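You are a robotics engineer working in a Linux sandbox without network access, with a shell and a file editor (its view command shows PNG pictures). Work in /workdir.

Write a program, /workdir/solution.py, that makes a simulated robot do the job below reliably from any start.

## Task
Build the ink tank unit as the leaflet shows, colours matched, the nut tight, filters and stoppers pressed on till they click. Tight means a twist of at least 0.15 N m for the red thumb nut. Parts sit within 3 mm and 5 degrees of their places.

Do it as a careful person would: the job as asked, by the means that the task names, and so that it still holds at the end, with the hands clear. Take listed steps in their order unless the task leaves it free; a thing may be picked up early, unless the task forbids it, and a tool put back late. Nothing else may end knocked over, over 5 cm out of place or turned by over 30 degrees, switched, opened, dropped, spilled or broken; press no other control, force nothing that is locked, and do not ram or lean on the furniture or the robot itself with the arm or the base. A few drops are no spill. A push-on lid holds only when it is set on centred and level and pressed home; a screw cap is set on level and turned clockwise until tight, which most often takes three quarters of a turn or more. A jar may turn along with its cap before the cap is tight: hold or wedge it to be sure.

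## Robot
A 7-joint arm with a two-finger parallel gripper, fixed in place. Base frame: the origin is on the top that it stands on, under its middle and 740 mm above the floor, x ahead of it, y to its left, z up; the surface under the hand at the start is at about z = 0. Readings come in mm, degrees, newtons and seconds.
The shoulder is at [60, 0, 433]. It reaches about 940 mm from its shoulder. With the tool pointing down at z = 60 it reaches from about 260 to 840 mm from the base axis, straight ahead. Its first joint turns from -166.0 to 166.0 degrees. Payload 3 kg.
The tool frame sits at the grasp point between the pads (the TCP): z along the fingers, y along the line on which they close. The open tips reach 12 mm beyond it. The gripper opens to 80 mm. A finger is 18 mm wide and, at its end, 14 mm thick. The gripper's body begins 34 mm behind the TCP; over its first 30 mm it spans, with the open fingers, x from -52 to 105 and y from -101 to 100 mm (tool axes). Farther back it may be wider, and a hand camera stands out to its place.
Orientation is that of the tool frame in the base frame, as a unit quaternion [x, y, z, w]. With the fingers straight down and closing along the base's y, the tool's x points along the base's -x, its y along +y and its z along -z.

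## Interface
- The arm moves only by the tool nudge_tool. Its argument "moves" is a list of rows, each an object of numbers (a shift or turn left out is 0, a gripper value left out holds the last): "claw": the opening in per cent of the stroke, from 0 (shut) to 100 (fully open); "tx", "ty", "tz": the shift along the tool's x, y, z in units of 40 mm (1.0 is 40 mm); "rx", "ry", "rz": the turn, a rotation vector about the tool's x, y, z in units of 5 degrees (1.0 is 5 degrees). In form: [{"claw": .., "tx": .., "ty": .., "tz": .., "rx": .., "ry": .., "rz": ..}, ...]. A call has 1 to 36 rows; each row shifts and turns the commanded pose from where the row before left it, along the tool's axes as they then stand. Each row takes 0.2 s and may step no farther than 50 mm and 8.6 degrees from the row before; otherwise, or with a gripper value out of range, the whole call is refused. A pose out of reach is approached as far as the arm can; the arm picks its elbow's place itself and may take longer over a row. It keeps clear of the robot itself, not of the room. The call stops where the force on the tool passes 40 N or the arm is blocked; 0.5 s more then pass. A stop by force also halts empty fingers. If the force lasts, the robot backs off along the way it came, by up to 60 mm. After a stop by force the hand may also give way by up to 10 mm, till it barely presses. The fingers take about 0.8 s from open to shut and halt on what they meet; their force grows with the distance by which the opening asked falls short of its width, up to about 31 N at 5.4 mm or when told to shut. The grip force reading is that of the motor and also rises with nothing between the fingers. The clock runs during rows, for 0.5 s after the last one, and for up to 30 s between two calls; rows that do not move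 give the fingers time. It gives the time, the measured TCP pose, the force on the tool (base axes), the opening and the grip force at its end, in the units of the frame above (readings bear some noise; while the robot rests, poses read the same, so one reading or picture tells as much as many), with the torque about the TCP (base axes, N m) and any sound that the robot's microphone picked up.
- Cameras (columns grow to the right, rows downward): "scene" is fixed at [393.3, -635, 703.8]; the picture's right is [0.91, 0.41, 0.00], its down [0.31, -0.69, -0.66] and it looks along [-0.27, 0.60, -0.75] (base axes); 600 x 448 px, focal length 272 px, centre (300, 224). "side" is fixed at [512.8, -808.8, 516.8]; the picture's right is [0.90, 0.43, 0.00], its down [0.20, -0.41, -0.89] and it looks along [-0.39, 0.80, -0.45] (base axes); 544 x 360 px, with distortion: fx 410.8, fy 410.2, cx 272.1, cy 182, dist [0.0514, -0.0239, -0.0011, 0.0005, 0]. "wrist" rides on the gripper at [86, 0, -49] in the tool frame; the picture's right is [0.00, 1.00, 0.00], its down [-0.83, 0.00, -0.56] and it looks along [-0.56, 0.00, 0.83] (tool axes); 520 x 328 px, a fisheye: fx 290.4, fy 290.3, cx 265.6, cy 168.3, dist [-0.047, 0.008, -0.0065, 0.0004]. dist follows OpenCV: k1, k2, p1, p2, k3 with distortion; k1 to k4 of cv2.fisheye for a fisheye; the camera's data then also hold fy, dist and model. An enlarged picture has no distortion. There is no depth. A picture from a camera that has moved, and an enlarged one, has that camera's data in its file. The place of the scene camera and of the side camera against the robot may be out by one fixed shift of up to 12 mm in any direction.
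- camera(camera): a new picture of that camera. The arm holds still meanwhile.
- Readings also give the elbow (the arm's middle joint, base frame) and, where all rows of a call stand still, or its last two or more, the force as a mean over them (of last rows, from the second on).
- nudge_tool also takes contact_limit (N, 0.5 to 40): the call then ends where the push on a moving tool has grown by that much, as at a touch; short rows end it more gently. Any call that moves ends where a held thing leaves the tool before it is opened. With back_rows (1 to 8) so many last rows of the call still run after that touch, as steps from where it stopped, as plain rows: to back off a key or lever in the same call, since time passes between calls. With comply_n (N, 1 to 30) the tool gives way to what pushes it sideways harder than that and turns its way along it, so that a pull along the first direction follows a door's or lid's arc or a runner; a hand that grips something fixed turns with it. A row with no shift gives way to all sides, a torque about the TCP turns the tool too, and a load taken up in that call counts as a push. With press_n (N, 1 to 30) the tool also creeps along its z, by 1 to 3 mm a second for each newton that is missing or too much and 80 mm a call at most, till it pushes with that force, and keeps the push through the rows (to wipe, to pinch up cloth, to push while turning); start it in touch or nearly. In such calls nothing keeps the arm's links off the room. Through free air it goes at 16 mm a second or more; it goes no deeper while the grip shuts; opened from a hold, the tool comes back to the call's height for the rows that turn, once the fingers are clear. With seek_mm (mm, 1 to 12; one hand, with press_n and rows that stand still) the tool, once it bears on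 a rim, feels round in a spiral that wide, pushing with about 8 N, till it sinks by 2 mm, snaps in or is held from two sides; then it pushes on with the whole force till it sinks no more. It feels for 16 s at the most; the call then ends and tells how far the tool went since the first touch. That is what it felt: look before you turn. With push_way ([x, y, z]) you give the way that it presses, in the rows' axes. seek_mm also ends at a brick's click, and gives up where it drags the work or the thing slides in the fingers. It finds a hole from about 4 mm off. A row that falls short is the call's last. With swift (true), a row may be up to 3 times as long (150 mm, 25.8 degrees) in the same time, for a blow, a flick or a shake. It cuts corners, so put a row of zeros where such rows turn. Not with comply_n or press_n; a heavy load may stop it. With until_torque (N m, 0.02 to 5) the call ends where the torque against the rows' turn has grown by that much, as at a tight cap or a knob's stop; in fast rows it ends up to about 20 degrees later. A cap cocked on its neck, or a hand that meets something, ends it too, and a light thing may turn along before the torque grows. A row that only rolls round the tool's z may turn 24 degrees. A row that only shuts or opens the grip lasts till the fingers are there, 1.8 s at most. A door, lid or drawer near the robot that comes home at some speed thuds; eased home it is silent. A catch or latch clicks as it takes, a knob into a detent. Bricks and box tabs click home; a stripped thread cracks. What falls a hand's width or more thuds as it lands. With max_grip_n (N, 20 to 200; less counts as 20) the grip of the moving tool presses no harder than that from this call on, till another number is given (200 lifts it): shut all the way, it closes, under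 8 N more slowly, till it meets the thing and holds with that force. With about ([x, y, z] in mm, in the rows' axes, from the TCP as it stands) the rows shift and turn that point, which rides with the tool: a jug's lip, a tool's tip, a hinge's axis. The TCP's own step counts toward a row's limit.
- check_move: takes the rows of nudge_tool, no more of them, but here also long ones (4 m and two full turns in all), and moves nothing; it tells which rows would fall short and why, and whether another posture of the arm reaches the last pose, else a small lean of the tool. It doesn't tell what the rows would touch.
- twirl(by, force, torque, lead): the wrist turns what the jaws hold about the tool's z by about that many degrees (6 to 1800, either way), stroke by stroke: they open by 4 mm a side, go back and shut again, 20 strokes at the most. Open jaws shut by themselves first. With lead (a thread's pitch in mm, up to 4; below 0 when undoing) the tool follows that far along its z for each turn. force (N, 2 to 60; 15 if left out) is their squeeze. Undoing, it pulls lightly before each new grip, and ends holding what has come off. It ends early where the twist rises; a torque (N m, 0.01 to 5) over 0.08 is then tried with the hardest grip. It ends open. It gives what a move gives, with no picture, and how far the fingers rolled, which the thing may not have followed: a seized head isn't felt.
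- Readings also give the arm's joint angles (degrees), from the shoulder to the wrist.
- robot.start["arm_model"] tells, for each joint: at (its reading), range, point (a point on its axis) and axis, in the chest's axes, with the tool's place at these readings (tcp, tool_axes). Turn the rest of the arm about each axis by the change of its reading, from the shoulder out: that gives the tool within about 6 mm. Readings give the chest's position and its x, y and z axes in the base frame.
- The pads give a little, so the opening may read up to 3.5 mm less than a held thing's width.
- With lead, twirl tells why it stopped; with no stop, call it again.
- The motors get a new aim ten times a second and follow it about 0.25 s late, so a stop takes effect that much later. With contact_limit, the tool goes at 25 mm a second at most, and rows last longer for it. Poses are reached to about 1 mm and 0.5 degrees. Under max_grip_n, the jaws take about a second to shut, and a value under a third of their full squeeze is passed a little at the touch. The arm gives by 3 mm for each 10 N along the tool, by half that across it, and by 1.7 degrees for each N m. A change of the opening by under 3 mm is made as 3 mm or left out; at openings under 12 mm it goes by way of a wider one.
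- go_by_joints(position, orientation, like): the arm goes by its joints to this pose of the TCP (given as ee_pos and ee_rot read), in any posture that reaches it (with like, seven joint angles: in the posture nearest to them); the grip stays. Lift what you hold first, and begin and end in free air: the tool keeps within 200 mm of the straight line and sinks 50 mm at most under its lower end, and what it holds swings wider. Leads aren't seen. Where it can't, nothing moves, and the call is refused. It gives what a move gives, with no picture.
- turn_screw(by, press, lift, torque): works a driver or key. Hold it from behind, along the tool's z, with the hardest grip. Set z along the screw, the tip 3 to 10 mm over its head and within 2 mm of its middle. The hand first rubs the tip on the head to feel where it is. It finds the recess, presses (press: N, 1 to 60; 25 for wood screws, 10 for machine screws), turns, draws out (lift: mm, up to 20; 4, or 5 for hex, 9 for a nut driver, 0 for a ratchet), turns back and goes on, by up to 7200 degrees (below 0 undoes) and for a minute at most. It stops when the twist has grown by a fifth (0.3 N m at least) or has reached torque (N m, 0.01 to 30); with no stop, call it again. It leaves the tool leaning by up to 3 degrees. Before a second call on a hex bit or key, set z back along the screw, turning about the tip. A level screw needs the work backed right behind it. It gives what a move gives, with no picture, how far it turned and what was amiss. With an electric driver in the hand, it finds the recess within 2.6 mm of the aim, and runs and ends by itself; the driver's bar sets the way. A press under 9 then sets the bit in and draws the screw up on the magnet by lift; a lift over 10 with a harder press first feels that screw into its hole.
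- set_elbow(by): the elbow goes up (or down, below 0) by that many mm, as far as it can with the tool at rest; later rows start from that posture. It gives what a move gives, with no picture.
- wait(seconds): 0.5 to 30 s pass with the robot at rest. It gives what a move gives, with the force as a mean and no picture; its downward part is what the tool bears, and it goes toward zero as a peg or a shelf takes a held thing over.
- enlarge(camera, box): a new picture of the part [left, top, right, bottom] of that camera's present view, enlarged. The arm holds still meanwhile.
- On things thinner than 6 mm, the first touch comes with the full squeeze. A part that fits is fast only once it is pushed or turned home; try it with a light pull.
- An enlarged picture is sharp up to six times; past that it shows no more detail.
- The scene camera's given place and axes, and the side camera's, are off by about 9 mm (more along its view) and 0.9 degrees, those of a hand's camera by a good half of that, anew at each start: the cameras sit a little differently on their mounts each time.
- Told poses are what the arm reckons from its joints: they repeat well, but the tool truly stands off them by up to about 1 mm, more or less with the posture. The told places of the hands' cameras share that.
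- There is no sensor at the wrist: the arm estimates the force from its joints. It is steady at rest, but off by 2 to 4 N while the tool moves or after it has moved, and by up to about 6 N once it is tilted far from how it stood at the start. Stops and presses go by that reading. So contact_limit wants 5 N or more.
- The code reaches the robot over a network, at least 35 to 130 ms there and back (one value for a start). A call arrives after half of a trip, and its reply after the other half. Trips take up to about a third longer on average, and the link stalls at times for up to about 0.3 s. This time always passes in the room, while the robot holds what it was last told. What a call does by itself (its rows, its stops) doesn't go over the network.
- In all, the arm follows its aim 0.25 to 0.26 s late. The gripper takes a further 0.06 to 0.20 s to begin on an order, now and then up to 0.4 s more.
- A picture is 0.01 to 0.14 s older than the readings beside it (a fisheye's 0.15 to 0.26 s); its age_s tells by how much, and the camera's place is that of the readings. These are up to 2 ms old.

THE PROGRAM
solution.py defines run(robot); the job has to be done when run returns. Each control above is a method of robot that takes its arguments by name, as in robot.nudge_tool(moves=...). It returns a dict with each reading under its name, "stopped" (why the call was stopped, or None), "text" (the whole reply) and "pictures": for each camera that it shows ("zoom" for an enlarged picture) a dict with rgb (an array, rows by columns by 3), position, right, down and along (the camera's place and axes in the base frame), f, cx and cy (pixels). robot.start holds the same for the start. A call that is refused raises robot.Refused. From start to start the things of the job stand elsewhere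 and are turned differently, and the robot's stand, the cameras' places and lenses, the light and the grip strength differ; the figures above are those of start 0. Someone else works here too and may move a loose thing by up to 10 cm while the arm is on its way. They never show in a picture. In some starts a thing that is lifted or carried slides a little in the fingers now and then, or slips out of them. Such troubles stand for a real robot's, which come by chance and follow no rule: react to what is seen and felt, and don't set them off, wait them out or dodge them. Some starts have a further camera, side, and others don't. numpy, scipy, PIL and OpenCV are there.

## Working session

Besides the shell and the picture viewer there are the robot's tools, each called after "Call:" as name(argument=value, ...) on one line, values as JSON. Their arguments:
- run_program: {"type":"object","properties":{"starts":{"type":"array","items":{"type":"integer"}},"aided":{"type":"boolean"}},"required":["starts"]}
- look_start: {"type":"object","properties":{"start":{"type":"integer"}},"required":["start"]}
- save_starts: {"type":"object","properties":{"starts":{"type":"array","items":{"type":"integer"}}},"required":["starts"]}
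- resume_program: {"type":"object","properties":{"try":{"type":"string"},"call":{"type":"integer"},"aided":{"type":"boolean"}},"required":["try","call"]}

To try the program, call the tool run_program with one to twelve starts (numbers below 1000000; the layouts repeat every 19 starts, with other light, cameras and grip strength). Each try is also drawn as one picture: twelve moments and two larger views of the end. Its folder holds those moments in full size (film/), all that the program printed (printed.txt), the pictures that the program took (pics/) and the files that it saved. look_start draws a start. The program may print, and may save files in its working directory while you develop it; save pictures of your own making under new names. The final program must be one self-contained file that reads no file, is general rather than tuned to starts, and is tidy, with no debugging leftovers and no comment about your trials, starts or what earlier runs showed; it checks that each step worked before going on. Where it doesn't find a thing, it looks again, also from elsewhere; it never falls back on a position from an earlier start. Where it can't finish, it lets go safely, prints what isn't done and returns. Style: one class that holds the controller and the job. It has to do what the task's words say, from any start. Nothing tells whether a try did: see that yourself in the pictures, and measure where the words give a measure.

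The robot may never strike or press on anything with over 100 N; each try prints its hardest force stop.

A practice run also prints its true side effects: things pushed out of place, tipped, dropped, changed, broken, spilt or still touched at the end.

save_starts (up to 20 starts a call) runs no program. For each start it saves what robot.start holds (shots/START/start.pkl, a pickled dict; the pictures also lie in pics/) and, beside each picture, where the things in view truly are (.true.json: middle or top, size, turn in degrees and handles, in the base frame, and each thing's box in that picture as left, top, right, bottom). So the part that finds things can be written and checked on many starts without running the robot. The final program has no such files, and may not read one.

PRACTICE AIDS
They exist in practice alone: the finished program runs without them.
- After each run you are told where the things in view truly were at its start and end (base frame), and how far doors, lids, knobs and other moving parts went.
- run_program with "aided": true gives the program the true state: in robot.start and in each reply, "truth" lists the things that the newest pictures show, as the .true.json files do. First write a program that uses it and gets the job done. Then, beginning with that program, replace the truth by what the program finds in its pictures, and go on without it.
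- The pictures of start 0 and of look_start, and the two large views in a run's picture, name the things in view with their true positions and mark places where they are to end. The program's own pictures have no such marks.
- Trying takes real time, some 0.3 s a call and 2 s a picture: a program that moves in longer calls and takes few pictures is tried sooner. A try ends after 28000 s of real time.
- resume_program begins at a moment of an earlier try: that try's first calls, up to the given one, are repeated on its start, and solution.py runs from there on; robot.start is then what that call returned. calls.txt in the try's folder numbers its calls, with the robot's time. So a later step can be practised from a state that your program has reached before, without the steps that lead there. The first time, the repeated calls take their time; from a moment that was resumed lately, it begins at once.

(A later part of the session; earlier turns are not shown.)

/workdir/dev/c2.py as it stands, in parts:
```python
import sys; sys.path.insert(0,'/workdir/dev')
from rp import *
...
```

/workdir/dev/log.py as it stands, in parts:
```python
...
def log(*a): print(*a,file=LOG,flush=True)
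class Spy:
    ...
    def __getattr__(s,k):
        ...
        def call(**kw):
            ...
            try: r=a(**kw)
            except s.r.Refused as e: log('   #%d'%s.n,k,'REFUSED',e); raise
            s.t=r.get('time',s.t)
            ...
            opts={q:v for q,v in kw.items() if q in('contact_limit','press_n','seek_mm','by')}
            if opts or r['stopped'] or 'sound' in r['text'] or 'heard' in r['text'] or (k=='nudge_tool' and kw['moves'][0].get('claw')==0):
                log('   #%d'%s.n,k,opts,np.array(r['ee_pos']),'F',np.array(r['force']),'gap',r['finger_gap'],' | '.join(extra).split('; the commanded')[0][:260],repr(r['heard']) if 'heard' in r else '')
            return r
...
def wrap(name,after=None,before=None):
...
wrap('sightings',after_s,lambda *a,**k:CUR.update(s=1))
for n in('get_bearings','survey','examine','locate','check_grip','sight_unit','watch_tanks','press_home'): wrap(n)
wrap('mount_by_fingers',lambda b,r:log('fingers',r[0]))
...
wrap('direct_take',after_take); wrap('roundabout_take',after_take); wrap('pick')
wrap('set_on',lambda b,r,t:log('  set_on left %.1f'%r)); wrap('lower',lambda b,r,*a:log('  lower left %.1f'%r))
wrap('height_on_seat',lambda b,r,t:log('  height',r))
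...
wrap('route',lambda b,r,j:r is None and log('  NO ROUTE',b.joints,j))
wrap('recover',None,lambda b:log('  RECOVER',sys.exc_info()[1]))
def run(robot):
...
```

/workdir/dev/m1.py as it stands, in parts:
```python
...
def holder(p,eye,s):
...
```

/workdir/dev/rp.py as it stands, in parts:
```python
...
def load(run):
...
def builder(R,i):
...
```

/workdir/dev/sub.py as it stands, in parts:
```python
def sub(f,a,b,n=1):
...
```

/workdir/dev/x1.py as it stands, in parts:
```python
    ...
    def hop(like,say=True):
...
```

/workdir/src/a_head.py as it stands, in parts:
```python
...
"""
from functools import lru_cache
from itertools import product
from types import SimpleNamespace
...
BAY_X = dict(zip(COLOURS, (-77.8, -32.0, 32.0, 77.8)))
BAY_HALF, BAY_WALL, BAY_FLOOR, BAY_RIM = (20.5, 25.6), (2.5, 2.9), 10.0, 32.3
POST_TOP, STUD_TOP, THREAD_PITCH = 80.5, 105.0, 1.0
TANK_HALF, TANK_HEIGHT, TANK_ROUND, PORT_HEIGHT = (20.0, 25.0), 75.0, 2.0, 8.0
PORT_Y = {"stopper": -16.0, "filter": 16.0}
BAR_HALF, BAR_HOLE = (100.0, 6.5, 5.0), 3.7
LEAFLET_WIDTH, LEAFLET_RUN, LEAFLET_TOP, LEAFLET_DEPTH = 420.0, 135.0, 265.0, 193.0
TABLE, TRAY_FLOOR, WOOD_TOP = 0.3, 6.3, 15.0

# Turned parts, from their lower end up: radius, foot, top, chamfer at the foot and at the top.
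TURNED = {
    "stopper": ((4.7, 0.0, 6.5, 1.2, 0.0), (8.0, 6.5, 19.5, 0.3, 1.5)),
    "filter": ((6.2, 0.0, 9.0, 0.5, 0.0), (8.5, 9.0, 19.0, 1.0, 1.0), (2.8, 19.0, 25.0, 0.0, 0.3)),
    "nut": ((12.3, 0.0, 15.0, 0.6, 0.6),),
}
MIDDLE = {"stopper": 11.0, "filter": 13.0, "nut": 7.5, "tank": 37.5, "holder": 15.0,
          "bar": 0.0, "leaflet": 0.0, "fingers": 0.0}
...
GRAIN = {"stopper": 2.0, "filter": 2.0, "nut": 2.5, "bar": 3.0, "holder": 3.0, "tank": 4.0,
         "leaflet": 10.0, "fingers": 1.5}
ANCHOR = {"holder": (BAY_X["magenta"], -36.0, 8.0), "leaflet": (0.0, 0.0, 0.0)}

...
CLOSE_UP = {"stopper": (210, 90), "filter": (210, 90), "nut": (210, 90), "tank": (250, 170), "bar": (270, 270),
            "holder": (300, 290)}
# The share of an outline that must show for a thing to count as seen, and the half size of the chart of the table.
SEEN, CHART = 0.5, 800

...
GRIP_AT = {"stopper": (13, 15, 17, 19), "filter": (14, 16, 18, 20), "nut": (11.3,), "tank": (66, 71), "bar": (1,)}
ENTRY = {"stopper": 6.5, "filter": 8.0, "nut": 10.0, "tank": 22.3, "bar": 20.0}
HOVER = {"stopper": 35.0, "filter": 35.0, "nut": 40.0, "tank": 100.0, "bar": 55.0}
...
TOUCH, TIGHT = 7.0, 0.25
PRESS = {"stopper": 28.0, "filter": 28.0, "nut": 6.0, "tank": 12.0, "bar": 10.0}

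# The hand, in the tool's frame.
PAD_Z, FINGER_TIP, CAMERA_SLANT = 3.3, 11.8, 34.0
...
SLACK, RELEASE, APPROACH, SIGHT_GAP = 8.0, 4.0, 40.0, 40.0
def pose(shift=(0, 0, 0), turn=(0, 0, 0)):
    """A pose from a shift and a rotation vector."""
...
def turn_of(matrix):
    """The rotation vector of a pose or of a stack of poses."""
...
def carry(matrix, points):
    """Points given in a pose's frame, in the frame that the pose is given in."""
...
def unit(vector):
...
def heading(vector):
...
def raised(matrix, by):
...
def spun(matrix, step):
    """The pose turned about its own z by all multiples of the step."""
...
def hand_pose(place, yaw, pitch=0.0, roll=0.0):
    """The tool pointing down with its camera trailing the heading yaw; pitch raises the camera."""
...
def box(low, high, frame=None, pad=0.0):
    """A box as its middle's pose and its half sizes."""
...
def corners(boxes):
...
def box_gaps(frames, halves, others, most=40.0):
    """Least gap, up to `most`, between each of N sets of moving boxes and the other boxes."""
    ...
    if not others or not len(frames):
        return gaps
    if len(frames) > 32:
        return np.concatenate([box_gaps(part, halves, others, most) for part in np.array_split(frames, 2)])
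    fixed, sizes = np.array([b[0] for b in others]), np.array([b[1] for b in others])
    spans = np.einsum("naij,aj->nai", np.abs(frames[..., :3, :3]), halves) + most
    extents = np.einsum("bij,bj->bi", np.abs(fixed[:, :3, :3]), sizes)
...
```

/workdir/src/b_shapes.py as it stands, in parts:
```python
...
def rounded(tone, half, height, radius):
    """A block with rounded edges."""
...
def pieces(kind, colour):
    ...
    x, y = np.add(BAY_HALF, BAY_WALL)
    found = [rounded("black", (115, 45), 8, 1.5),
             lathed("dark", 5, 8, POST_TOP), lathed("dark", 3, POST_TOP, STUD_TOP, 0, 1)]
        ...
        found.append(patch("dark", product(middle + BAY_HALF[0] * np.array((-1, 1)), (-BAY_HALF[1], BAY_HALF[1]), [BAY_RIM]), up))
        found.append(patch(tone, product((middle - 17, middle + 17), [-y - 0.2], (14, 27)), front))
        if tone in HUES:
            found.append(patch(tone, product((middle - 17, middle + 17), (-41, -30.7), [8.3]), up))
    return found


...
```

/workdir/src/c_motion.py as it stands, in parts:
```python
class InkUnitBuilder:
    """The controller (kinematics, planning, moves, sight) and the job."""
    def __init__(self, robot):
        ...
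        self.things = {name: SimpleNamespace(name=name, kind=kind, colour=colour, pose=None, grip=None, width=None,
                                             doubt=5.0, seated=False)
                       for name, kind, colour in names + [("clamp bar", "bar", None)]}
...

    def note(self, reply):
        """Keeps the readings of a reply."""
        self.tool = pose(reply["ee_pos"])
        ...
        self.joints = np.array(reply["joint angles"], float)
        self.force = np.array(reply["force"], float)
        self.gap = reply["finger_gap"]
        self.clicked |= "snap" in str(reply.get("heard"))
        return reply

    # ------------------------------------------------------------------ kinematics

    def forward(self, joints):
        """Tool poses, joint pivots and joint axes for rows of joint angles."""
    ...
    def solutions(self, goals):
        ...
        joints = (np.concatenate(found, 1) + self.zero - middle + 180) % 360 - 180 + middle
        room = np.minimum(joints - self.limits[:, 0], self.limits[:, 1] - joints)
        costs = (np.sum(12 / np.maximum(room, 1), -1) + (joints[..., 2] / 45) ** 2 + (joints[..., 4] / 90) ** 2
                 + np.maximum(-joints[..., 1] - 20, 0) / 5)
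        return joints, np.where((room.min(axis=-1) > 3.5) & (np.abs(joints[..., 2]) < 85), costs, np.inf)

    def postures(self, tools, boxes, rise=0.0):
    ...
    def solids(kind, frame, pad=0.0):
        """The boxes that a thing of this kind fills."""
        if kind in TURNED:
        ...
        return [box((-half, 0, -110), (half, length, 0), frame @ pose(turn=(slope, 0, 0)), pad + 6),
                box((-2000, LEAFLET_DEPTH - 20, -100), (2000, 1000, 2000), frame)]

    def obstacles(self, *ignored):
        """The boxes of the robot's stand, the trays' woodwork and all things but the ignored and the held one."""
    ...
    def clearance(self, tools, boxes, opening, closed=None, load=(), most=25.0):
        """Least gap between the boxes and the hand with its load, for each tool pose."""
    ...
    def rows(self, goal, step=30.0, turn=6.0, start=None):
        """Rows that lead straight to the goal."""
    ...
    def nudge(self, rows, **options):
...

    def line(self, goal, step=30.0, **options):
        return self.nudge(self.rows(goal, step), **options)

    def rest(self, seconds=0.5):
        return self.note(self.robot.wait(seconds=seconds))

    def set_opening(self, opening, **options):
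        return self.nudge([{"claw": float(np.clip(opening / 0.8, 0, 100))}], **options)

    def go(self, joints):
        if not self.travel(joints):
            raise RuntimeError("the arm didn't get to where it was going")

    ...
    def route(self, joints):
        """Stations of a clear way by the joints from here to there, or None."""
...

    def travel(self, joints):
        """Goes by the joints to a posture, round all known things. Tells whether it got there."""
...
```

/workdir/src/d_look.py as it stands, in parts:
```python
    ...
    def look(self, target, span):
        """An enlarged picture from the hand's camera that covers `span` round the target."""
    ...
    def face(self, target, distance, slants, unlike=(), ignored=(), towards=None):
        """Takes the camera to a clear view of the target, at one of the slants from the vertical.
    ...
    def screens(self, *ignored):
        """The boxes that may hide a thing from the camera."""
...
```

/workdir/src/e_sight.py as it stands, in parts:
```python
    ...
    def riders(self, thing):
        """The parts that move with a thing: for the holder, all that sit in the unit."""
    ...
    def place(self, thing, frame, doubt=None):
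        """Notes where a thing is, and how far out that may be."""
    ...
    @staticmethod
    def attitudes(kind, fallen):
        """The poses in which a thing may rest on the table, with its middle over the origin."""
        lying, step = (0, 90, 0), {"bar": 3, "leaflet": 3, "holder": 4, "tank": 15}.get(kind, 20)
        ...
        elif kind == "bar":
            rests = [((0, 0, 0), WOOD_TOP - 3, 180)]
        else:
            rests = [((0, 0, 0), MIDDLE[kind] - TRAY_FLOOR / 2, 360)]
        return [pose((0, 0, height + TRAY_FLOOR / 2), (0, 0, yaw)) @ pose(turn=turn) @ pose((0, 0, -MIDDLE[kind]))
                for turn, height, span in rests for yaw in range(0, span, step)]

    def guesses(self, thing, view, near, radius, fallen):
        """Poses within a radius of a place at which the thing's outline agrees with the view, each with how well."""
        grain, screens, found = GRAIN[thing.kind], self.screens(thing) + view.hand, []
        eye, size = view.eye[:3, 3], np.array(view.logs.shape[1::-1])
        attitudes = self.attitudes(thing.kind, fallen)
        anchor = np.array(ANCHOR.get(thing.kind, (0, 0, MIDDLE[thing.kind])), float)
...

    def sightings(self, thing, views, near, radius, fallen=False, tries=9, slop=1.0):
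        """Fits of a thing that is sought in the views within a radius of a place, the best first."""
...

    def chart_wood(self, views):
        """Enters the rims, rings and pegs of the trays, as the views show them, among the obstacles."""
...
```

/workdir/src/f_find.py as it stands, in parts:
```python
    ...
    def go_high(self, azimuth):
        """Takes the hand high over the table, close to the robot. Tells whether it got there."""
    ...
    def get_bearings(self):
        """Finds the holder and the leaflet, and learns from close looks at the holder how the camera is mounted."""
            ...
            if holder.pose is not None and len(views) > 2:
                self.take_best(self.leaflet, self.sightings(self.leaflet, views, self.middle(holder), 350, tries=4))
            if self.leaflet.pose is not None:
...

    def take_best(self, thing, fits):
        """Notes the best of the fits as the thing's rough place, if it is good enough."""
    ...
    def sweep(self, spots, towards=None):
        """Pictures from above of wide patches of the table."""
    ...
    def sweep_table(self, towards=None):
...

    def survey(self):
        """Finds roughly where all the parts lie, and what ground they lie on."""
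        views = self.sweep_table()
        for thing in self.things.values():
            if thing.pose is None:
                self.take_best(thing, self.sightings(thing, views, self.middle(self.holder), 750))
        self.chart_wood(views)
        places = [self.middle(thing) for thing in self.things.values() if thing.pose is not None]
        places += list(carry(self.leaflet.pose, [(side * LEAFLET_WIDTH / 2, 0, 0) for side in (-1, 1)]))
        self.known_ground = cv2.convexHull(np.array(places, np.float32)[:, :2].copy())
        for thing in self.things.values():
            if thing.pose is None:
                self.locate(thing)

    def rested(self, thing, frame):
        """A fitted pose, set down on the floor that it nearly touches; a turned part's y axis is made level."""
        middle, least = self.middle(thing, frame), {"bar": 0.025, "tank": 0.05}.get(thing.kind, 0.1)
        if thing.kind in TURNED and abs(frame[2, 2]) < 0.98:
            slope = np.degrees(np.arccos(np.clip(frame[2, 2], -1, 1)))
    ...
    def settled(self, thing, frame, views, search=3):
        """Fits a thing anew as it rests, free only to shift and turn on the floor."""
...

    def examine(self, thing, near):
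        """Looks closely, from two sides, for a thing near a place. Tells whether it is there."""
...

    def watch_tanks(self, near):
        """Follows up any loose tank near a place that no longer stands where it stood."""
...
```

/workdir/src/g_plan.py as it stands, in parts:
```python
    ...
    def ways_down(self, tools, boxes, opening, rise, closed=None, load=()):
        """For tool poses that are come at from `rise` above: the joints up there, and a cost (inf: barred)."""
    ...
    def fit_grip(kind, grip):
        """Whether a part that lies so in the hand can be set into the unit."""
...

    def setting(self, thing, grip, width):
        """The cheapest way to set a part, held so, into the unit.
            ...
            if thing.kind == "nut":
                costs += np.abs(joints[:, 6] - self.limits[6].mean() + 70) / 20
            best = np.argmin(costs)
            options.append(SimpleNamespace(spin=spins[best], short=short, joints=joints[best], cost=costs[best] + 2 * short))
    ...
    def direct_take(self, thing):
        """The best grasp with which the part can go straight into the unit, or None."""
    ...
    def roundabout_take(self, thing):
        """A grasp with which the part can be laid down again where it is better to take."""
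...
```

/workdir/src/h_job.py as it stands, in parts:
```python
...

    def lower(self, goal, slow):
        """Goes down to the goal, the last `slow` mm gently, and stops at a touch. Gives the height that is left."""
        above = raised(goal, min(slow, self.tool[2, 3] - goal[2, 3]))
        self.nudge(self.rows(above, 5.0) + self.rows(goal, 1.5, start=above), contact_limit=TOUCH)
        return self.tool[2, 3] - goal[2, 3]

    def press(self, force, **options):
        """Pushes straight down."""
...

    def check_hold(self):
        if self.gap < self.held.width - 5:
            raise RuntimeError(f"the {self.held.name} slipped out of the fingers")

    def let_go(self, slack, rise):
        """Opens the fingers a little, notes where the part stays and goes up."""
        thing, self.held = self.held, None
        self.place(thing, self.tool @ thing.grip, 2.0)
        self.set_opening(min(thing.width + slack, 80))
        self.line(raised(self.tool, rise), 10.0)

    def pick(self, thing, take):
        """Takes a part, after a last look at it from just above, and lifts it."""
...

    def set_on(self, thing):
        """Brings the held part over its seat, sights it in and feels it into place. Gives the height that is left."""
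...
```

```bash
cd /workdir && cp -r src /tmp/src_018 && cat > /tmp/e.py <<'EOF'
import sys; sys.path.insert(0,'dev')
from sub import sub
# holder heights
sub('A','(2.5, 2.9), 10.0, 32.3','(2.5, 2.9), 10.0, 33.5')
sub('A','"tank": 22.3,','"tank": 23.5,')
sub('A','''TABLE, TRAY_FLOOR, WOOD_TOP = 0.3, 6.3, 15.0
''','''TABLE, TRAY_FLOOR, WOOD_TOP, CUPBOARD = 0.3, 6.3, 15.0, 760.0
''')
sub('A','''    return gaps



def hidden''' if False else 'SEEN, CHART = 0.5, 800','SEEN, CHART = 0.5, 800')
sub('B','rounded("black", (115, 45), 8, 1.5)','rounded("black", (115, 45), 9.2, 1.5)')
sub('B','[-y - 0.2], (14, 27))','[-y - 0.2], (16, 29))')
sub('B','(-41, -30.7), [8.3])','(-41, -30.7), [9.8])')
sub('A','-36.0, 8.0)','-36.0, 9.8)')
# motion
sub('C','''                                             doubt=5.0, seated=False)''','''                                             doubt=5.0, tries=0, begun=False, seated=False)''')
sub('C','''        """Keeps the readings of a reply."""''','''        """Keeps the readings of a reply. A hard knock or a loss ends whatever was being done."""''')
sub('C','''        self.force = np.array(reply["force"], float)
''','')
sub('C','''        self.clicked |= "snap" in str(reply.get("heard"))
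''','''        self.clicked |= "snap" in str(reply.get("heard"))
        if any(words in str(reply.get("stopped")) for words in ("passed its limit", "left the tool")):
            raise RuntimeError(reply["stopped"].split(";")[0])
''')
sub('C','''        room = np.minimum(joints - self.limits[:, 0], self.limits[:, 1] - joints)
        costs = (np.sum(12 / np.maximum(room, 1), -1) + (joints[..., 2] / 45) ** 2 + (joints[..., 4] / 90) ** 2
                 + np.maximum(-joints[..., 1] - 20, 0) / 5)
        return joints, np.where((room.min(axis=-1) > 3.5) & (np.abs(joints[..., 2]) < 85), costs, np.inf)
''','''        room = self.room(joints)
        costs = (np.sum(12 / np.maximum(room, 1), -1) + (joints[..., 2] / 45) ** 2 + (joints[..., 4] / 90) ** 2
                 + np.maximum(-joints[..., 1] - 20, 0) / 5 + np.maximum(joints[..., 4] - 90, 0) / 10)
        allowed = (room.min(axis=-1) > 3.5) & (np.abs(joints[..., 2]) < 85) & (joints[..., 1] > -35)
        return joints, np.where(allowed, costs, np.inf)

    def room(self, joints):
        """How far joints are from their limits."""
        return np.minimum(joints - self.limits[:, 0], self.limits[:, 1] - joints)
''')
sub('C','''        """The boxes that a thing of this kind fills."""''','''        """The boxes that a thing of this kind fills; with the leaflet go the wall behind it and the cupboard above."""''')
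sub('C','''(2000, 1000, 2000), frame)]''','''(2000, 1000, 2000), frame),
                box((-2000, LEAFLET_DEPTH - 400, CUPBOARD), (2000, 1000, 2000), frame)]''')
sub('C','''    def line(self, goal, step=30.0, **options):
        return self.nudge(self.rows(goal, step), **options)
''','''    def line(self, goal, step=30.0):
        if self.nudge(self.rows(goal, step))["stopped"]:
            raise RuntimeError("the arm was held up")
''')
sub('C','''    def rest(self, seconds=0.5):
        return self.note(self.robot.wait(seconds=seconds))

    def set_opening(self, opening, **options):
        return self.nudge([{"claw": float(np.clip(opening / 0.8, 0, 100))}], **options)
''','''    def rest(self):
        self.note(self.robot.wait(seconds=0.5))

    def set_opening(self, opening):
        self.nudge([{"claw": float(np.clip(opening / 0.8, 0, 100))}])
''')
s=open('src/c_motion.py').read()
s=s[:s.index('    def travel(self')]+'''    def hop(self, joints, halvings=3):
        """One straight move by the joints, made in halves if it is refused. Tells whether it got there."""
        goal = self.forward(joints[None])[0][0]
        try:
            reply = self.note(self.robot.go_by_joints(
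                position=goal[:3, 3].tolist(), like=joints.tolist(),
                orientation=Rotation.from_matrix(goal[:3, :3]).as_quat().tolist()))
        except self.robot.Refused:
            return halvings > 0 and all(self.hop(end, halvings - 1) for end in ((self.joints + joints) / 2, joints))
        if reply["stopped"]:
            raise RuntimeError("the arm was held up")
        return True

    def travel(self, joints):
        """Goes by the joints to a posture, round all known things. Tells whether it got there."""
        stations = self.route(joints)
        if stations is None:
            return False
        for first, second in zip(stations, stations[1:]):
            hops = int(np.ceil(np.max((np.abs(second - first) - 0.5) / (50, 50, 50, 50, 50, 50, 100 if self.held else 400))))
            if not all(self.hop(end) for end in np.linspace(first, second, hops + 1)[1:]):
                return False
        return True
'''
open('src/c_motion.py','w').write(s)
sub('C','''            raise RuntimeError("the arm didn't get to where it was going")''','''            raise RuntimeError("I find no clear way for the arm")''')
# sight
sub('E','''    def attitudes(kind, fallen):
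        """The poses in which a thing may rest on the table, with its middle over the origin."""''','''    def attitudes(kind, fallen, floor):
        """The poses in which a thing may rest on a floor, with its middle over the origin."""''')
sub('E','''            rests = [((0, 0, 0), WOOD_TOP - 3, 180)]
        else:
            rests = [((0, 0, 0), MIDDLE[kind] - TRAY_FLOOR / 2, 360)]
        return [pose((0, 0, height + TRAY_FLOOR / 2), (0, 0, yaw))''','''            rests = [((0, 0, 0), WOOD_TOP - 1, 180)] + [((0, 0, 0), BAR_HALF[2], 180)] * fallen
        else:
            rests = [((0, 0, 0), MIDDLE[kind] - floor, 360)]
        return [pose((0, 0, height + floor), (0, 0, yaw))''')
sub('E','''    def guesses(self, thing, view, near, radius, fallen):
        """Poses within a radius of a place at which''','''    def guesses(self, thing, view, near, radius, fallen):
        """Poses on the floor within a radius of a place at which''')
sub('E','''self.attitudes(thing.kind, fallen)''','''self.attitudes(thing.kind, fallen, max(near[2], TRAY_FLOOR / 2))''')
s=open('src/e_sight.py').read()
a=s.index('    def sightings(self'); z=s.index('    def chart_wood')
s=s[:a]+'''    def possible(self, thing, frames):
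        """Which poses of a thing keep out of the stand and of the things whose places are sure."""
        if thing.kind in ("holder", "leaflet"):
            return np.ones(len(frames), bool)
        unsure = [other for other in self.things.values() if other.doubt > (1 if other.colour == "black" else 4)]
        middle, half = self.solids(thing.kind, np.eye(4))[-1 if thing.kind == "stopper" else 0]
        return box_gaps(np.reshape(frames, (-1, 1, 4, 4)) @ middle, half[None], self.screens(thing, *unsure), 1.0) > -8

    def sightings(self, thing, views, near, radius, fallen=False, tries=9, slop=1.0):
        """Fits of a thing that is sought in the views within a radius of a place on a floor, the best first."""
        guesses = [guess for view in views for guess in self.guesses(thing, view, near, radius, fallen)]
        guesses = [frame for _, frame in sorted(guesses, key=lambda guess: -guess[0])]
        tried, size = [], 8 * GRAIN[thing.kind]
        for guess in compress(guesses, self.possible(thing, guesses)):
            beside = [other for other in tried if np.linalg.norm(self.middle(thing, guess) - self.middle(thing, other)) < size]
            alike = [np.linalg.norm(turn_of(np.linalg.inv(guess) @ other)) < 35 for other in beside]
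            if len(tried) < tries and not any(alike) and (len(beside) < 3 or radius < 50):
                tried.append(guess)
        fits = [self.fit(thing, guess, views, 5 + 2 * slop, slop=slop) for guess in tried]
        if fits and thing.kind == "tank":
            for step in (90, 180):
                best = max(fits, key=lambda fit: fit.evidence).pose
                fits += [self.fit(thing, frame, views, 5, slop=slop) for frame in spun(best, step)]
        fits = compress(fits, self.possible(thing, [fit.pose for fit in fits]))
        return sorted((fit for fit in fits if fit.views), key=lambda fit: -fit.evidence)

'''+s[z:]
open('src/e_sight.py','w').write(s)
sub('A','from itertools import product','from itertools import compress, product')
# find
sub('F','''self.sightings(self.leaflet, views, self.middle(holder), 350, tries=4)''','''self.sightings(self.leaflet, views, holder.pose[:3, 3], 350, tries=4)''')
s=open('src/f_find.py').read()
a=s.index('    def survey(self'); z=s.index('    def rested(self')
s=s[:a]+'''    def survey(self):
        """Finds roughly where all the parts lie, and what ground they lie on."""
        views, doubtful = self.sweep_table(), []
        for thing in self.things.values():
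            if thing.pose is None:
                fits = self.sightings(thing, views, self.holder.pose[:3, 3], 750, tries=15 if thing.colour == "black" else 9)
                self.take_best(thing, fits)
                if not fits or fits[0].share < SEEN + 0.12:
                    doubtful.append((thing, fits))
        self.chart_wood(views)
        for thing, fits in doubtful:
            if not self.follow_up(thing, fits, []):
                self.search(thing, self.holder.pose[:3, 3])
        places = [self.middle(thing) for thing in self.things.values()]
        places += list(carry(self.leaflet.pose, [(side * LEAFLET_WIDTH / 2, 0, 0) for side in (-1, 1)]))
        self.known_ground = cv2.convexHull(np.array(places, np.float32)[:, :2].copy())

'''+s[z:]
a=s.index('    def examine(self'); z=s.index('    def watch_tanks')
s=s[:a]+'''    def examine(self, thing):
        """Looks closely, from two sides, for a thing where it is thought to be. Tells whether it is there."""
        (distance, span), near, views = CLOSE_UP[thing.kind], self.middle(thing), []
        lowest = corners(self.solids(thing.kind, thing.pose))[:, 2].min()
        ground = np.append(near[:2], lowest if lowest > WOOD_TOP + 5 else 0)
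        for _ in range(3):
            if not self.face(near, distance, [(34, 0), (14, 20), (20, 0)], views, [thing, *self.riders(thing)]):
                break
            views.append(self.look(near, span))
            if len(views) > 1:
                fits = self.sightings(thing, views, ground, 60 if thing is self.holder else 25, fallen=True, slop=0.6)
                if fits and fits[0].share > SEEN and fits[0].views > 1:
                    self.place(thing, self.settled(thing, fits[0].pose, views).pose, 0.5)
                    self.chart_wood(views)
                    return True
                if not fits or fits[0].share < SEEN - 0.15:
                    break
        thing.doubt = 5.0
        return False

    def follow_up(self, thing, fits, empty):
        """Examines the best of the fits, but for the places that proved empty. Tells whether it found the thing."""
        count = len(empty)
        for fit in fits:
            spot = self.middle(thing, fit.pose)
            if fit.share > SEEN - 0.12 and len(empty) < count + 3 and all(np.linalg.norm(spot - other) > 20 for other in empty):
                self.place(thing, fit.pose, 5.0)
                if self.examine(thing):
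                    return True
                empty.append(spot)
        return False

    def search(self, thing, near):
        """Finds a thing round about a place, else anywhere on the table or on the unit."""
        ground = np.append(near[:2], 0)
        tops = [np.append(self.holder.pose[:2, 3], top) for top in (BAY_RIM, BAY_FLOOR + TANK_HEIGHT + 3) if thing is not self.holder]
        for rounds in (((False, 0), (False, 120), (True, 240)), ((True, 0), (True, 120))):
            empty = []
            for wide, towards in rounds:
                towards = pose(turn=(0, 0, towards))[:3, 0]
                views = self.sweep_table(towards) if wide else self.sweep([ground], towards)
                fits = self.sightings(thing, views, ground, 1000, fallen=True, tries=15)
                fits += [fit for top in tops for fit in self.sightings(thing, views, top, 120, fallen=True, tries=4)]
                if self.follow_up(thing, sorted(fits, key=lambda fit: -fit.evidence), empty):
                    return
        raise RuntimeError(f"I don't find the {thing.name}")

    def locate(self, thing):
        """Finds a thing exactly: where it was last seen, or else wherever it has got to."""
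        if not self.examine(thing):
            self.search(thing, self.middle(thing))

'''+s[z:]
open('src/f_find.py','w').write(s)
EOF
python3 /tmp/e.py && python3 - <<'EOF'
s=open('/workdir/src/h_job.py').read()
def cut(a,z,new):
    global s
    i=s.index(a); j=s.index(z) if z else len(s); s=s[:i]+new+s[j:]
cut('    def lower(self','    def press(self','''    def lower(self, goal, slow):
        """Goes down to the goal, the last `slow` mm gently. Gives the height that is left if a touch stops it."""
        above = raised(goal, min(slow, self.tool[2, 3] - goal[2, 3]))
        reply = self.nudge(self.rows(above, 5.0) + self.rows(goal, 1.5, start=above), contact_limit=TOUCH)
        return self.tool[2, 3] - goal[2, 3] if reply["stopped"] else 0.0

''')
cut('    def check_hold(self','    def pick(self','''    def check_hold(self):
        if self.gap < self.held.width - 4:
            raise RuntimeError(f"the {self.held.name} slipped in the fingers")

    def let_go(self, slack, rise):
        """Opens the fingers a little, notes where the part stays and goes up."""
        thing, self.held = self.held, None
        self.place(thing, self.tool @ thing.grip, 2.0)
        self.set_opening(max(thing.width + slack, self.gap))
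        self.line(raised(self.tool, rise), 10.0)

''')
cut('    def set_on(self',None,'''    def over_seat(self, thing, frame):
        """How high a part at this pose is above its seat, or None if it isn't in line with that."""
        offset = np.linalg.inv(self.seat(thing)) @ frame
        upright = (abs(offset[2, 2]) if thing.kind in ("nut", "bar") else offset[2, 2]) > 0.985
        x, y, z = self.middle(thing, offset)
        return z - MIDDLE[thing.kind] if upright and np.hypot(x, y) < 4 else None

    def sight_in(self, thing):
        """Brings the held part over its seat by sight. Gives the plan and the tool's pose with the part home."""
        for _ in range(3):
            plan = self.setting(thing, thing.grip, thing.width)
            if plan.cost == np.inf or not self.fit_grip(thing.kind, thing.grip):
                raise RuntimeError(f"the {thing.name} can't be set in as it is held")
            self.go(plan.joints)
            planned = self.seat(thing) @ plan.spin @ np.linalg.inv(thing.grip)
            self.check_grip()
            self.sight_unit(thing)
            goal = self.seat(thing) @ plan.spin @ np.linalg.inv(thing.grip)
            change = np.linalg.inv(planned) @ goal
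            if np.linalg.norm(change[:3, 3]) < 4 and np.linalg.norm(turn_of(change)) < 3:
                self.line(raised(goal, self.tool[2, 3] - goal[2, 3]))
                return plan, goal
        raise RuntimeError(f"the {thing.name} doesn't stay put in the fingers")

    def set_on(self, thing):
        """Feels the held part onto its seat, and presses it on if it is one that clicks."""
        entry, clicks = ENTRY[thing.kind], thing.kind in PORT_Y
        for _ in range(3):
            plan, goal = self.sight_in(thing)
            self.clicked = False
            if self.lower(raised(goal, entry - 2), 6.0) < 0.5:
                self.lower(raised(goal, plan.short or -1.0), 6.0)
            self.check_hold()
            if (self.tool[2, 3] - goal[2, 3] > {"nut": 8.0}.get(thing.kind, plan.short + 2.0)
                    or clicks and not (plan.short or self.clicked)):
                self.press(8.0 if plan.short else PRESS[thing.kind], seek_mm=3 if thing.kind in TURNED else 4)
                self.check_hold()
            left = self.tool[2, 3] - goal[2, 3]
            if self.clicked or left < (entry - 1.5 if thing.kind in TURNED else 3.0):
                thing.begun = True
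                return
            self.line(raised(self.tool, HOVER[thing.kind] - left), 10.0)
        raise RuntimeError(f"the {thing.name} doesn't go in")

    def height_on_seat(self, thing):
        """How far above its seat a part stands, as seen from here."""
        view, seat = self.sight_unit(thing), self.seat(thing)
        if thing.kind in TURNED:
            view = self.look(self.middle(thing, seat), 70)
        tilt = 3 if thing.kind in TURNED else 1
        fit = max((self.fit(thing, raised(seat, height), [view], search, (0.5, 0.5, 3, tilt, tilt, 1), slop=0.2)
                   for height in (0, 3, 6, 9) for search in (0, 2)), key=lambda fit: fit.evidence)
        height = self.over_seat(thing, fit.pose)
        if fit.share < SEEN - 0.05 or height is None:
            thing.begun = False
            raise RuntimeError(f"I don't see the {thing.name} on its seat")
        self.place(thing, raised(seat, height), 0.3)
        return height

    def come_over(self, thing, tools, opening):
        """Takes the empty hand above the best of some poses at a part on its seat. Gives that pose, set by sight."""
        joints, costs = self.ways_down(tools, self.obstacles(thing), opening, HOVER[thing.kind])
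        if thing.kind == "nut":
            costs += self.twirl_costs(joints)
        if costs.min() == np.inf:
            raise RuntimeError(f"I find no way to the {thing.name}")
        self.set_opening(opening)
        self.go(joints[costs.argmin()])
        before = thing.pose[:3, 3]
        self.height_on_seat(thing)
        goal = pose(thing.pose[:3, 3] - before) @ tools[costs.argmin()]
        self.line(raised(goal, self.tool[2, 3] - goal[2, 3]))
        return goal

    def tighten(self, nut):
        """Runs the nut down the stud till the twist is reached. Tells whether it was."""
        if self.held is None:
            grips = spun(hand_pose(carry(nut.pose, (0, 0, GRIP_AT["nut"][0] + PAD_Z)), 0), 20)
            if self.lower(self.come_over(nut, grips, nut.width + 12), 4.0) > 2:
                raise RuntimeError("something was in the way of the fingers at the nut")
            self.held, nut.grip = nut, np.linalg.inv(self.tool) @ nut.pose
        start, tight = self.tool[:2, 3], False
        for _ in range(14):
            tight = "rose to the torque" in self.note(self.robot.twirl(by=300, torque=TIGHT, lead=THREAD_PITCH))["text"]
            if tight or self.room(self.joints)[:6].min() < 3 or np.linalg.norm(self.tool[:2, 3] - start) > 4:
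                break
        self.let_go(SLACK, HOVER["nut"])
        return tight

    def press_home(self, thing):
        """Presses on a part's top with the shut fingers. Tells whether it clicked."""
        top = carry(thing.pose, (0, 0, TURNED[thing.kind][-1][2]))
        self.clicked = False
        self.lower(raised(self.come_over(thing, spun(hand_pose(top + (0, 0, FINGER_TIP), 0), 15), 0.0), -5.0), 9.0)
        self.press(PRESS[thing.kind] + 2)
        self.line(raised(self.tool, HOVER[thing.kind]), 10.0)
        return self.clicked

    def make_fast(self, thing):
        """Lets go of a part on its seat, tightens it or presses it home, and checks that it sits."""
        if thing.kind == "nut":
            sits = self.tighten(thing) and self.height_on_seat(thing) < 1.8
        elif thing.kind in PORT_Y:
            sits = self.held is thing and self.clicked
            if self.held:
                self.let_go(RELEASE, HOVER[thing.kind])
                self.place(thing, raised(self.seat(thing), 2.0), 0.3)
            sits = sits or self.press_home(thing) or self.press_home(thing) or self.height_on_seat(thing) < 0.7
        else:
            if self.held:
                self.let_go(SLACK, 45.0)
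            sits = thing.begun = self.height_on_seat(thing) < 2.0
        if not sits:
            raise RuntimeError(f"the {thing.name} doesn't sit fast yet")
        self.place(thing, self.seat(thing), 0.3)
        thing.seated = True

    # ------------------------------------------------------------------ the job

    def work_on(self, thing):
        """One go at a part: finds it, takes it, and builds it in or lays it down better."""
        if self.holder.doubt > 1:
            self.locate(self.holder)
        if not (self.held or thing.begun):
            self.locate(thing)
            height = self.over_seat(thing, thing.pose)
            thing.begun = height is not None and height < (ENTRY[thing.kind] if thing.kind in TURNED else 2.0) and (
                thing.kind != "tank" or thing.pose[:3, 1] @ self.holder.pose[:3, 1] > 0)
        if not (self.held or thing.begun):
            self.watch_tanks(self.middle(thing))
            take = self.direct_take(thing)
            self.pick(thing, take or self.roundabout_take(thing))
            if not take:
                return self.lay_down()
        if not thing.begun:
            self.set_on(thing)
        self.make_fast(thing)

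    def recover(self):
        """Gets the hand up after something went wrong, and empty unless it is the unit that has moved."""
        thing = self.held
        if thing:
            height = self.over_seat(thing, self.tool @ thing.grip)
            if thing.begun or height is not None and height < ENTRY[thing.kind] - 1.5:
                self.let_go(RELEASE if thing.kind in PORT_Y else SLACK, 0.0)
        self.rest()
        if self.held and self.gap < 2.5:
            self.held, fallen = None, self.tool @ thing.grip
            self.place(thing, raised(fallen, TABLE - corners(self.solids(thing.kind, fallen))[:, 2].min()), 5.0)
            thing.tries -= 0.8
        for rise in (60, 40, 20, 10):
            tools = np.array([raised(self.tool, height) for height in np.linspace(0, rise, 7)])
            gaps = self.clearance(tools, self.screens(), self.gap, load=self.load())
            if self.tool[2, 3] < 160 and gaps.min() >= min(gaps[0], 2) - 1:
                self.line(tools[-1], 10.0)
                break
        if self.held and self.holder.doubt <= 1:
            self.lay_down()

    def next_part(self):
        """The part to work on: of the first kind that isn't built in, the one that gave the least trouble."""
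        for kind in ("tank", "bar", "nut", "filter", "stopper"):
            waiting = [thing for thing in self.things.values() if thing.kind == kind and not thing.seated]
            if waiting:
                return self.held or min(waiting, key=lambda thing: (thing.doubt < 5, thing.tries // 2))
        return None

    def stand_clear(self):
        """Lets go of anything held where it can do no harm, and takes the hand away."""
        def set_down():
            if self.held:
                self.lower(raised(self.tool, -self.tool[2, 3]), 30.0)
                self.let_go(SLACK, APPROACH)

        for step in (self.recover, self.recover, set_down, lambda: self.go_high(heading(self.tool[:3, 3]))):
            with suppress(RuntimeError, self.robot.Refused):
                step()

    def build(self):
        troubles = 0
        while (thing := self.next_part()) and thing.tries < MOST_TRIES and troubles < MOST_TROUBLES:
            try:
                if troubles:
                    self.recover()
                thing = self.next_part()
                thing.tries += 1
                if self.known_ground is None:
                    self.get_bearings()
                    self.survey()
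                self.work_on(thing)
                troubles = 0
            except (RuntimeError, self.robot.Refused) as trouble:
                print(f"Trouble with the {thing.name}: {trouble}.")
                troubles += 1
        self.stand_clear()
        missing = [thing.name for thing in self.things.values() if thing.kind in ENTRY and not thing.seated]
        print(f"Not done: {', '.join(missing)}." if missing else "The ink tank unit is built.")


def run(robot):
    InkUnitBuilder(robot).build()
''')
open('/workdir/src/h_job.py','w').write(s)
import sys; sys.path.insert(0,'/workdir/dev')
from sub import sub
sub('A','from functools','from contextlib import suppress\nfrom functools')
sub('A','''# The hand, in''','''# How many goes a part gets (one that ends in a slip counts a fifth), and how many may fail in a row.
MOST_TRIES, MOST_TROUBLES = 8, 25

# The hand, in''')
sub('G','''                costs += np.abs(joints[:, 6] - self.limits[6].mean() + 70) / 20
''','''                costs += self.twirl_costs(joints)
''')
sub('G','''    def setting(self, thing''','''    def twirl_costs(self, joints):
        """Costs of postures for turning the nut, which rolls the fifth and the last joint forward."""
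        return np.abs(joints[:, 6] - self.limits[6].mean() + 70) / 20 + np.maximum(joints[:, 4] - 60, 0) / 5

    def setting(self, thing''')
s=open('/workdir/dev/log.py').read()
s=s.replace("'watch_tanks','press_home')","'watch_tanks','search','come_over')")
s=s.replace("wrap('set_on',lambda b,r,t:log('  set_on left %.1f'%r));","wrap('set_on',lambda b,r,t:log('  set_on done'));")
s=s.replace("wrap('recover',None,lambda b:log('  RECOVER',sys.exc_info()[1]))","""wrap('recover',None,lambda b:log('  RECOVER'))
wrap('face',lambda b,r,*a,**k:r or log('  NO FACE',a[:2]))
_print=print
def print(*a,**k):
    _print(*a,**k)
    if not k: log('!!',*a)""")
s=s.replace("'gap',r['finger_gap'],","'gap',r['finger_gap'],np.array(r['joint angles']).round() if k=='twirl' or r['stopped'] and 'limit' in r['stopped'] else '',")
s=s.replace("(k=='nudge_tool' and kw['moves'][0].get('claw')==0)","(k=='nudge_tool' and kw['moves'][0].get('claw')==0) or 0")
s=s.replace("log('   #%d'%s.n,k,'REFUSED',e); raise","log('   #%d'%s.n,k,'REFUSED',e); s.n-=1; raise")
open('/workdir/dev/log.py','w').write(s)
EOF
./mk.sh dev/log.py && python3 - <<'EOF'
import sys; sys.path.insert(0,'/workdir/dev')
from rp import *
import time
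for run in ('018_start2','018_start0','018_start1','018_start3','017_start4'):
  R=load(run)
  for i,f in enumerate(R.F):
    if f['tag']=='survey' and 'black' in f['name'] and 'filter' not in f['name']:
        b=builder(R,i); t=b.things[f['name']]; t.pose=None; b.holder.pose[2,3]=0.3
        t0=time.time(); F=b.sightings(t,[view(R,b,k) for k in f['views']],b.holder.pose[:3,3],750,tries=15)
        print(run,t.name,[('%.2f/%.1f'%(x.share,x.evidence),b.middle(t,x.pose)[:2].round().tolist()) for x in F[:4]],'%.1fs'%(time.time()-t0))
EOF
```

```text
018_start2 black tank [('0.37/-0.3', [431.0, 218.0]), ('0.37/-0.3', [431.0, 219.0]), ('0.36/-0.4', [432.0, 218.0]), ('0.32/-0.9', [434.0, 223.0])] 10.2s
018_start2 black stopper [('0.55/0.8', [300.0, 245.0]), ('0.60/0.8', [434.0, 147.0]), ('0.37/-0.2', [378.0, 245.0]), ('0.36/-0.3', [377.0, 247.0])] 4.0s
018_start0 black tank [('0.74/5.1', [366.0, 28.0]), ('0.74/5.1', [366.0, 28.0]), ('0.74/5.1', [366.0, 28.0]), ('0.67/4.1', [366.0, 28.0])] 10.6s
018_start0 black stopper [('0.83/3.2', [218.0, -410.0]), ('0.72/2.2', [216.0, -410.0]), ('0.71/2.1', [217.0, -410.0]), ('0.36/-0.4', [210.0, 349.0])] 4.5s
018_start1 black tank [('0.83/6.4', [477.0, 319.0]), ('0.83/6.4', [477.0, 319.0]), ('0.83/6.4', [477.0, 319.0]), ('0.68/4.3', [477.0, 319.0])] 11.1s
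018_start1 black stopper [('0.82/3.1', [702.0, 39.0]), ('0.52/0.9', [702.0, 38.0]), ('0.49/0.5', [233.0, 218.0]), ('0.50/0.5', [268.0, 314.0])] 4.5s
018_start3 black tank [('0.76/5.4', [407.0, 104.0]), ('0.76/5.4', [406.0, 104.0]), ('0.65/3.8', [407.0, 104.0]), ('0.65/3.8', [407.0, 104.0])] 10.3s
018_start3 black stopper [('0.78/2.8', [247.0, -224.0]), ('0.57/1.2', [248.0, -223.0]), ('0.45/0.4', [247.0, -224.0]), ('0.42/0.1', [361.0, 450.0])] 4.4s
017_start4 black tank [('0.82/5.8', [331.0, 381.0]), ('0.82/5.8', [331.0, 381.0]), ('0.81/5.5', [332.0, 381.0]), ('0.66/3.7', [331.0, 381.0])] 11.3s
017_start4 black stopper [('0.72/3.4', [689.0, 235.0]), ('0.47/0.7', [689.0, 234.0]), ('0.55/0.7', [-21.0, 188.0]), ('0.51/0.5', [-21.0, 188.0])] 4.9s
```

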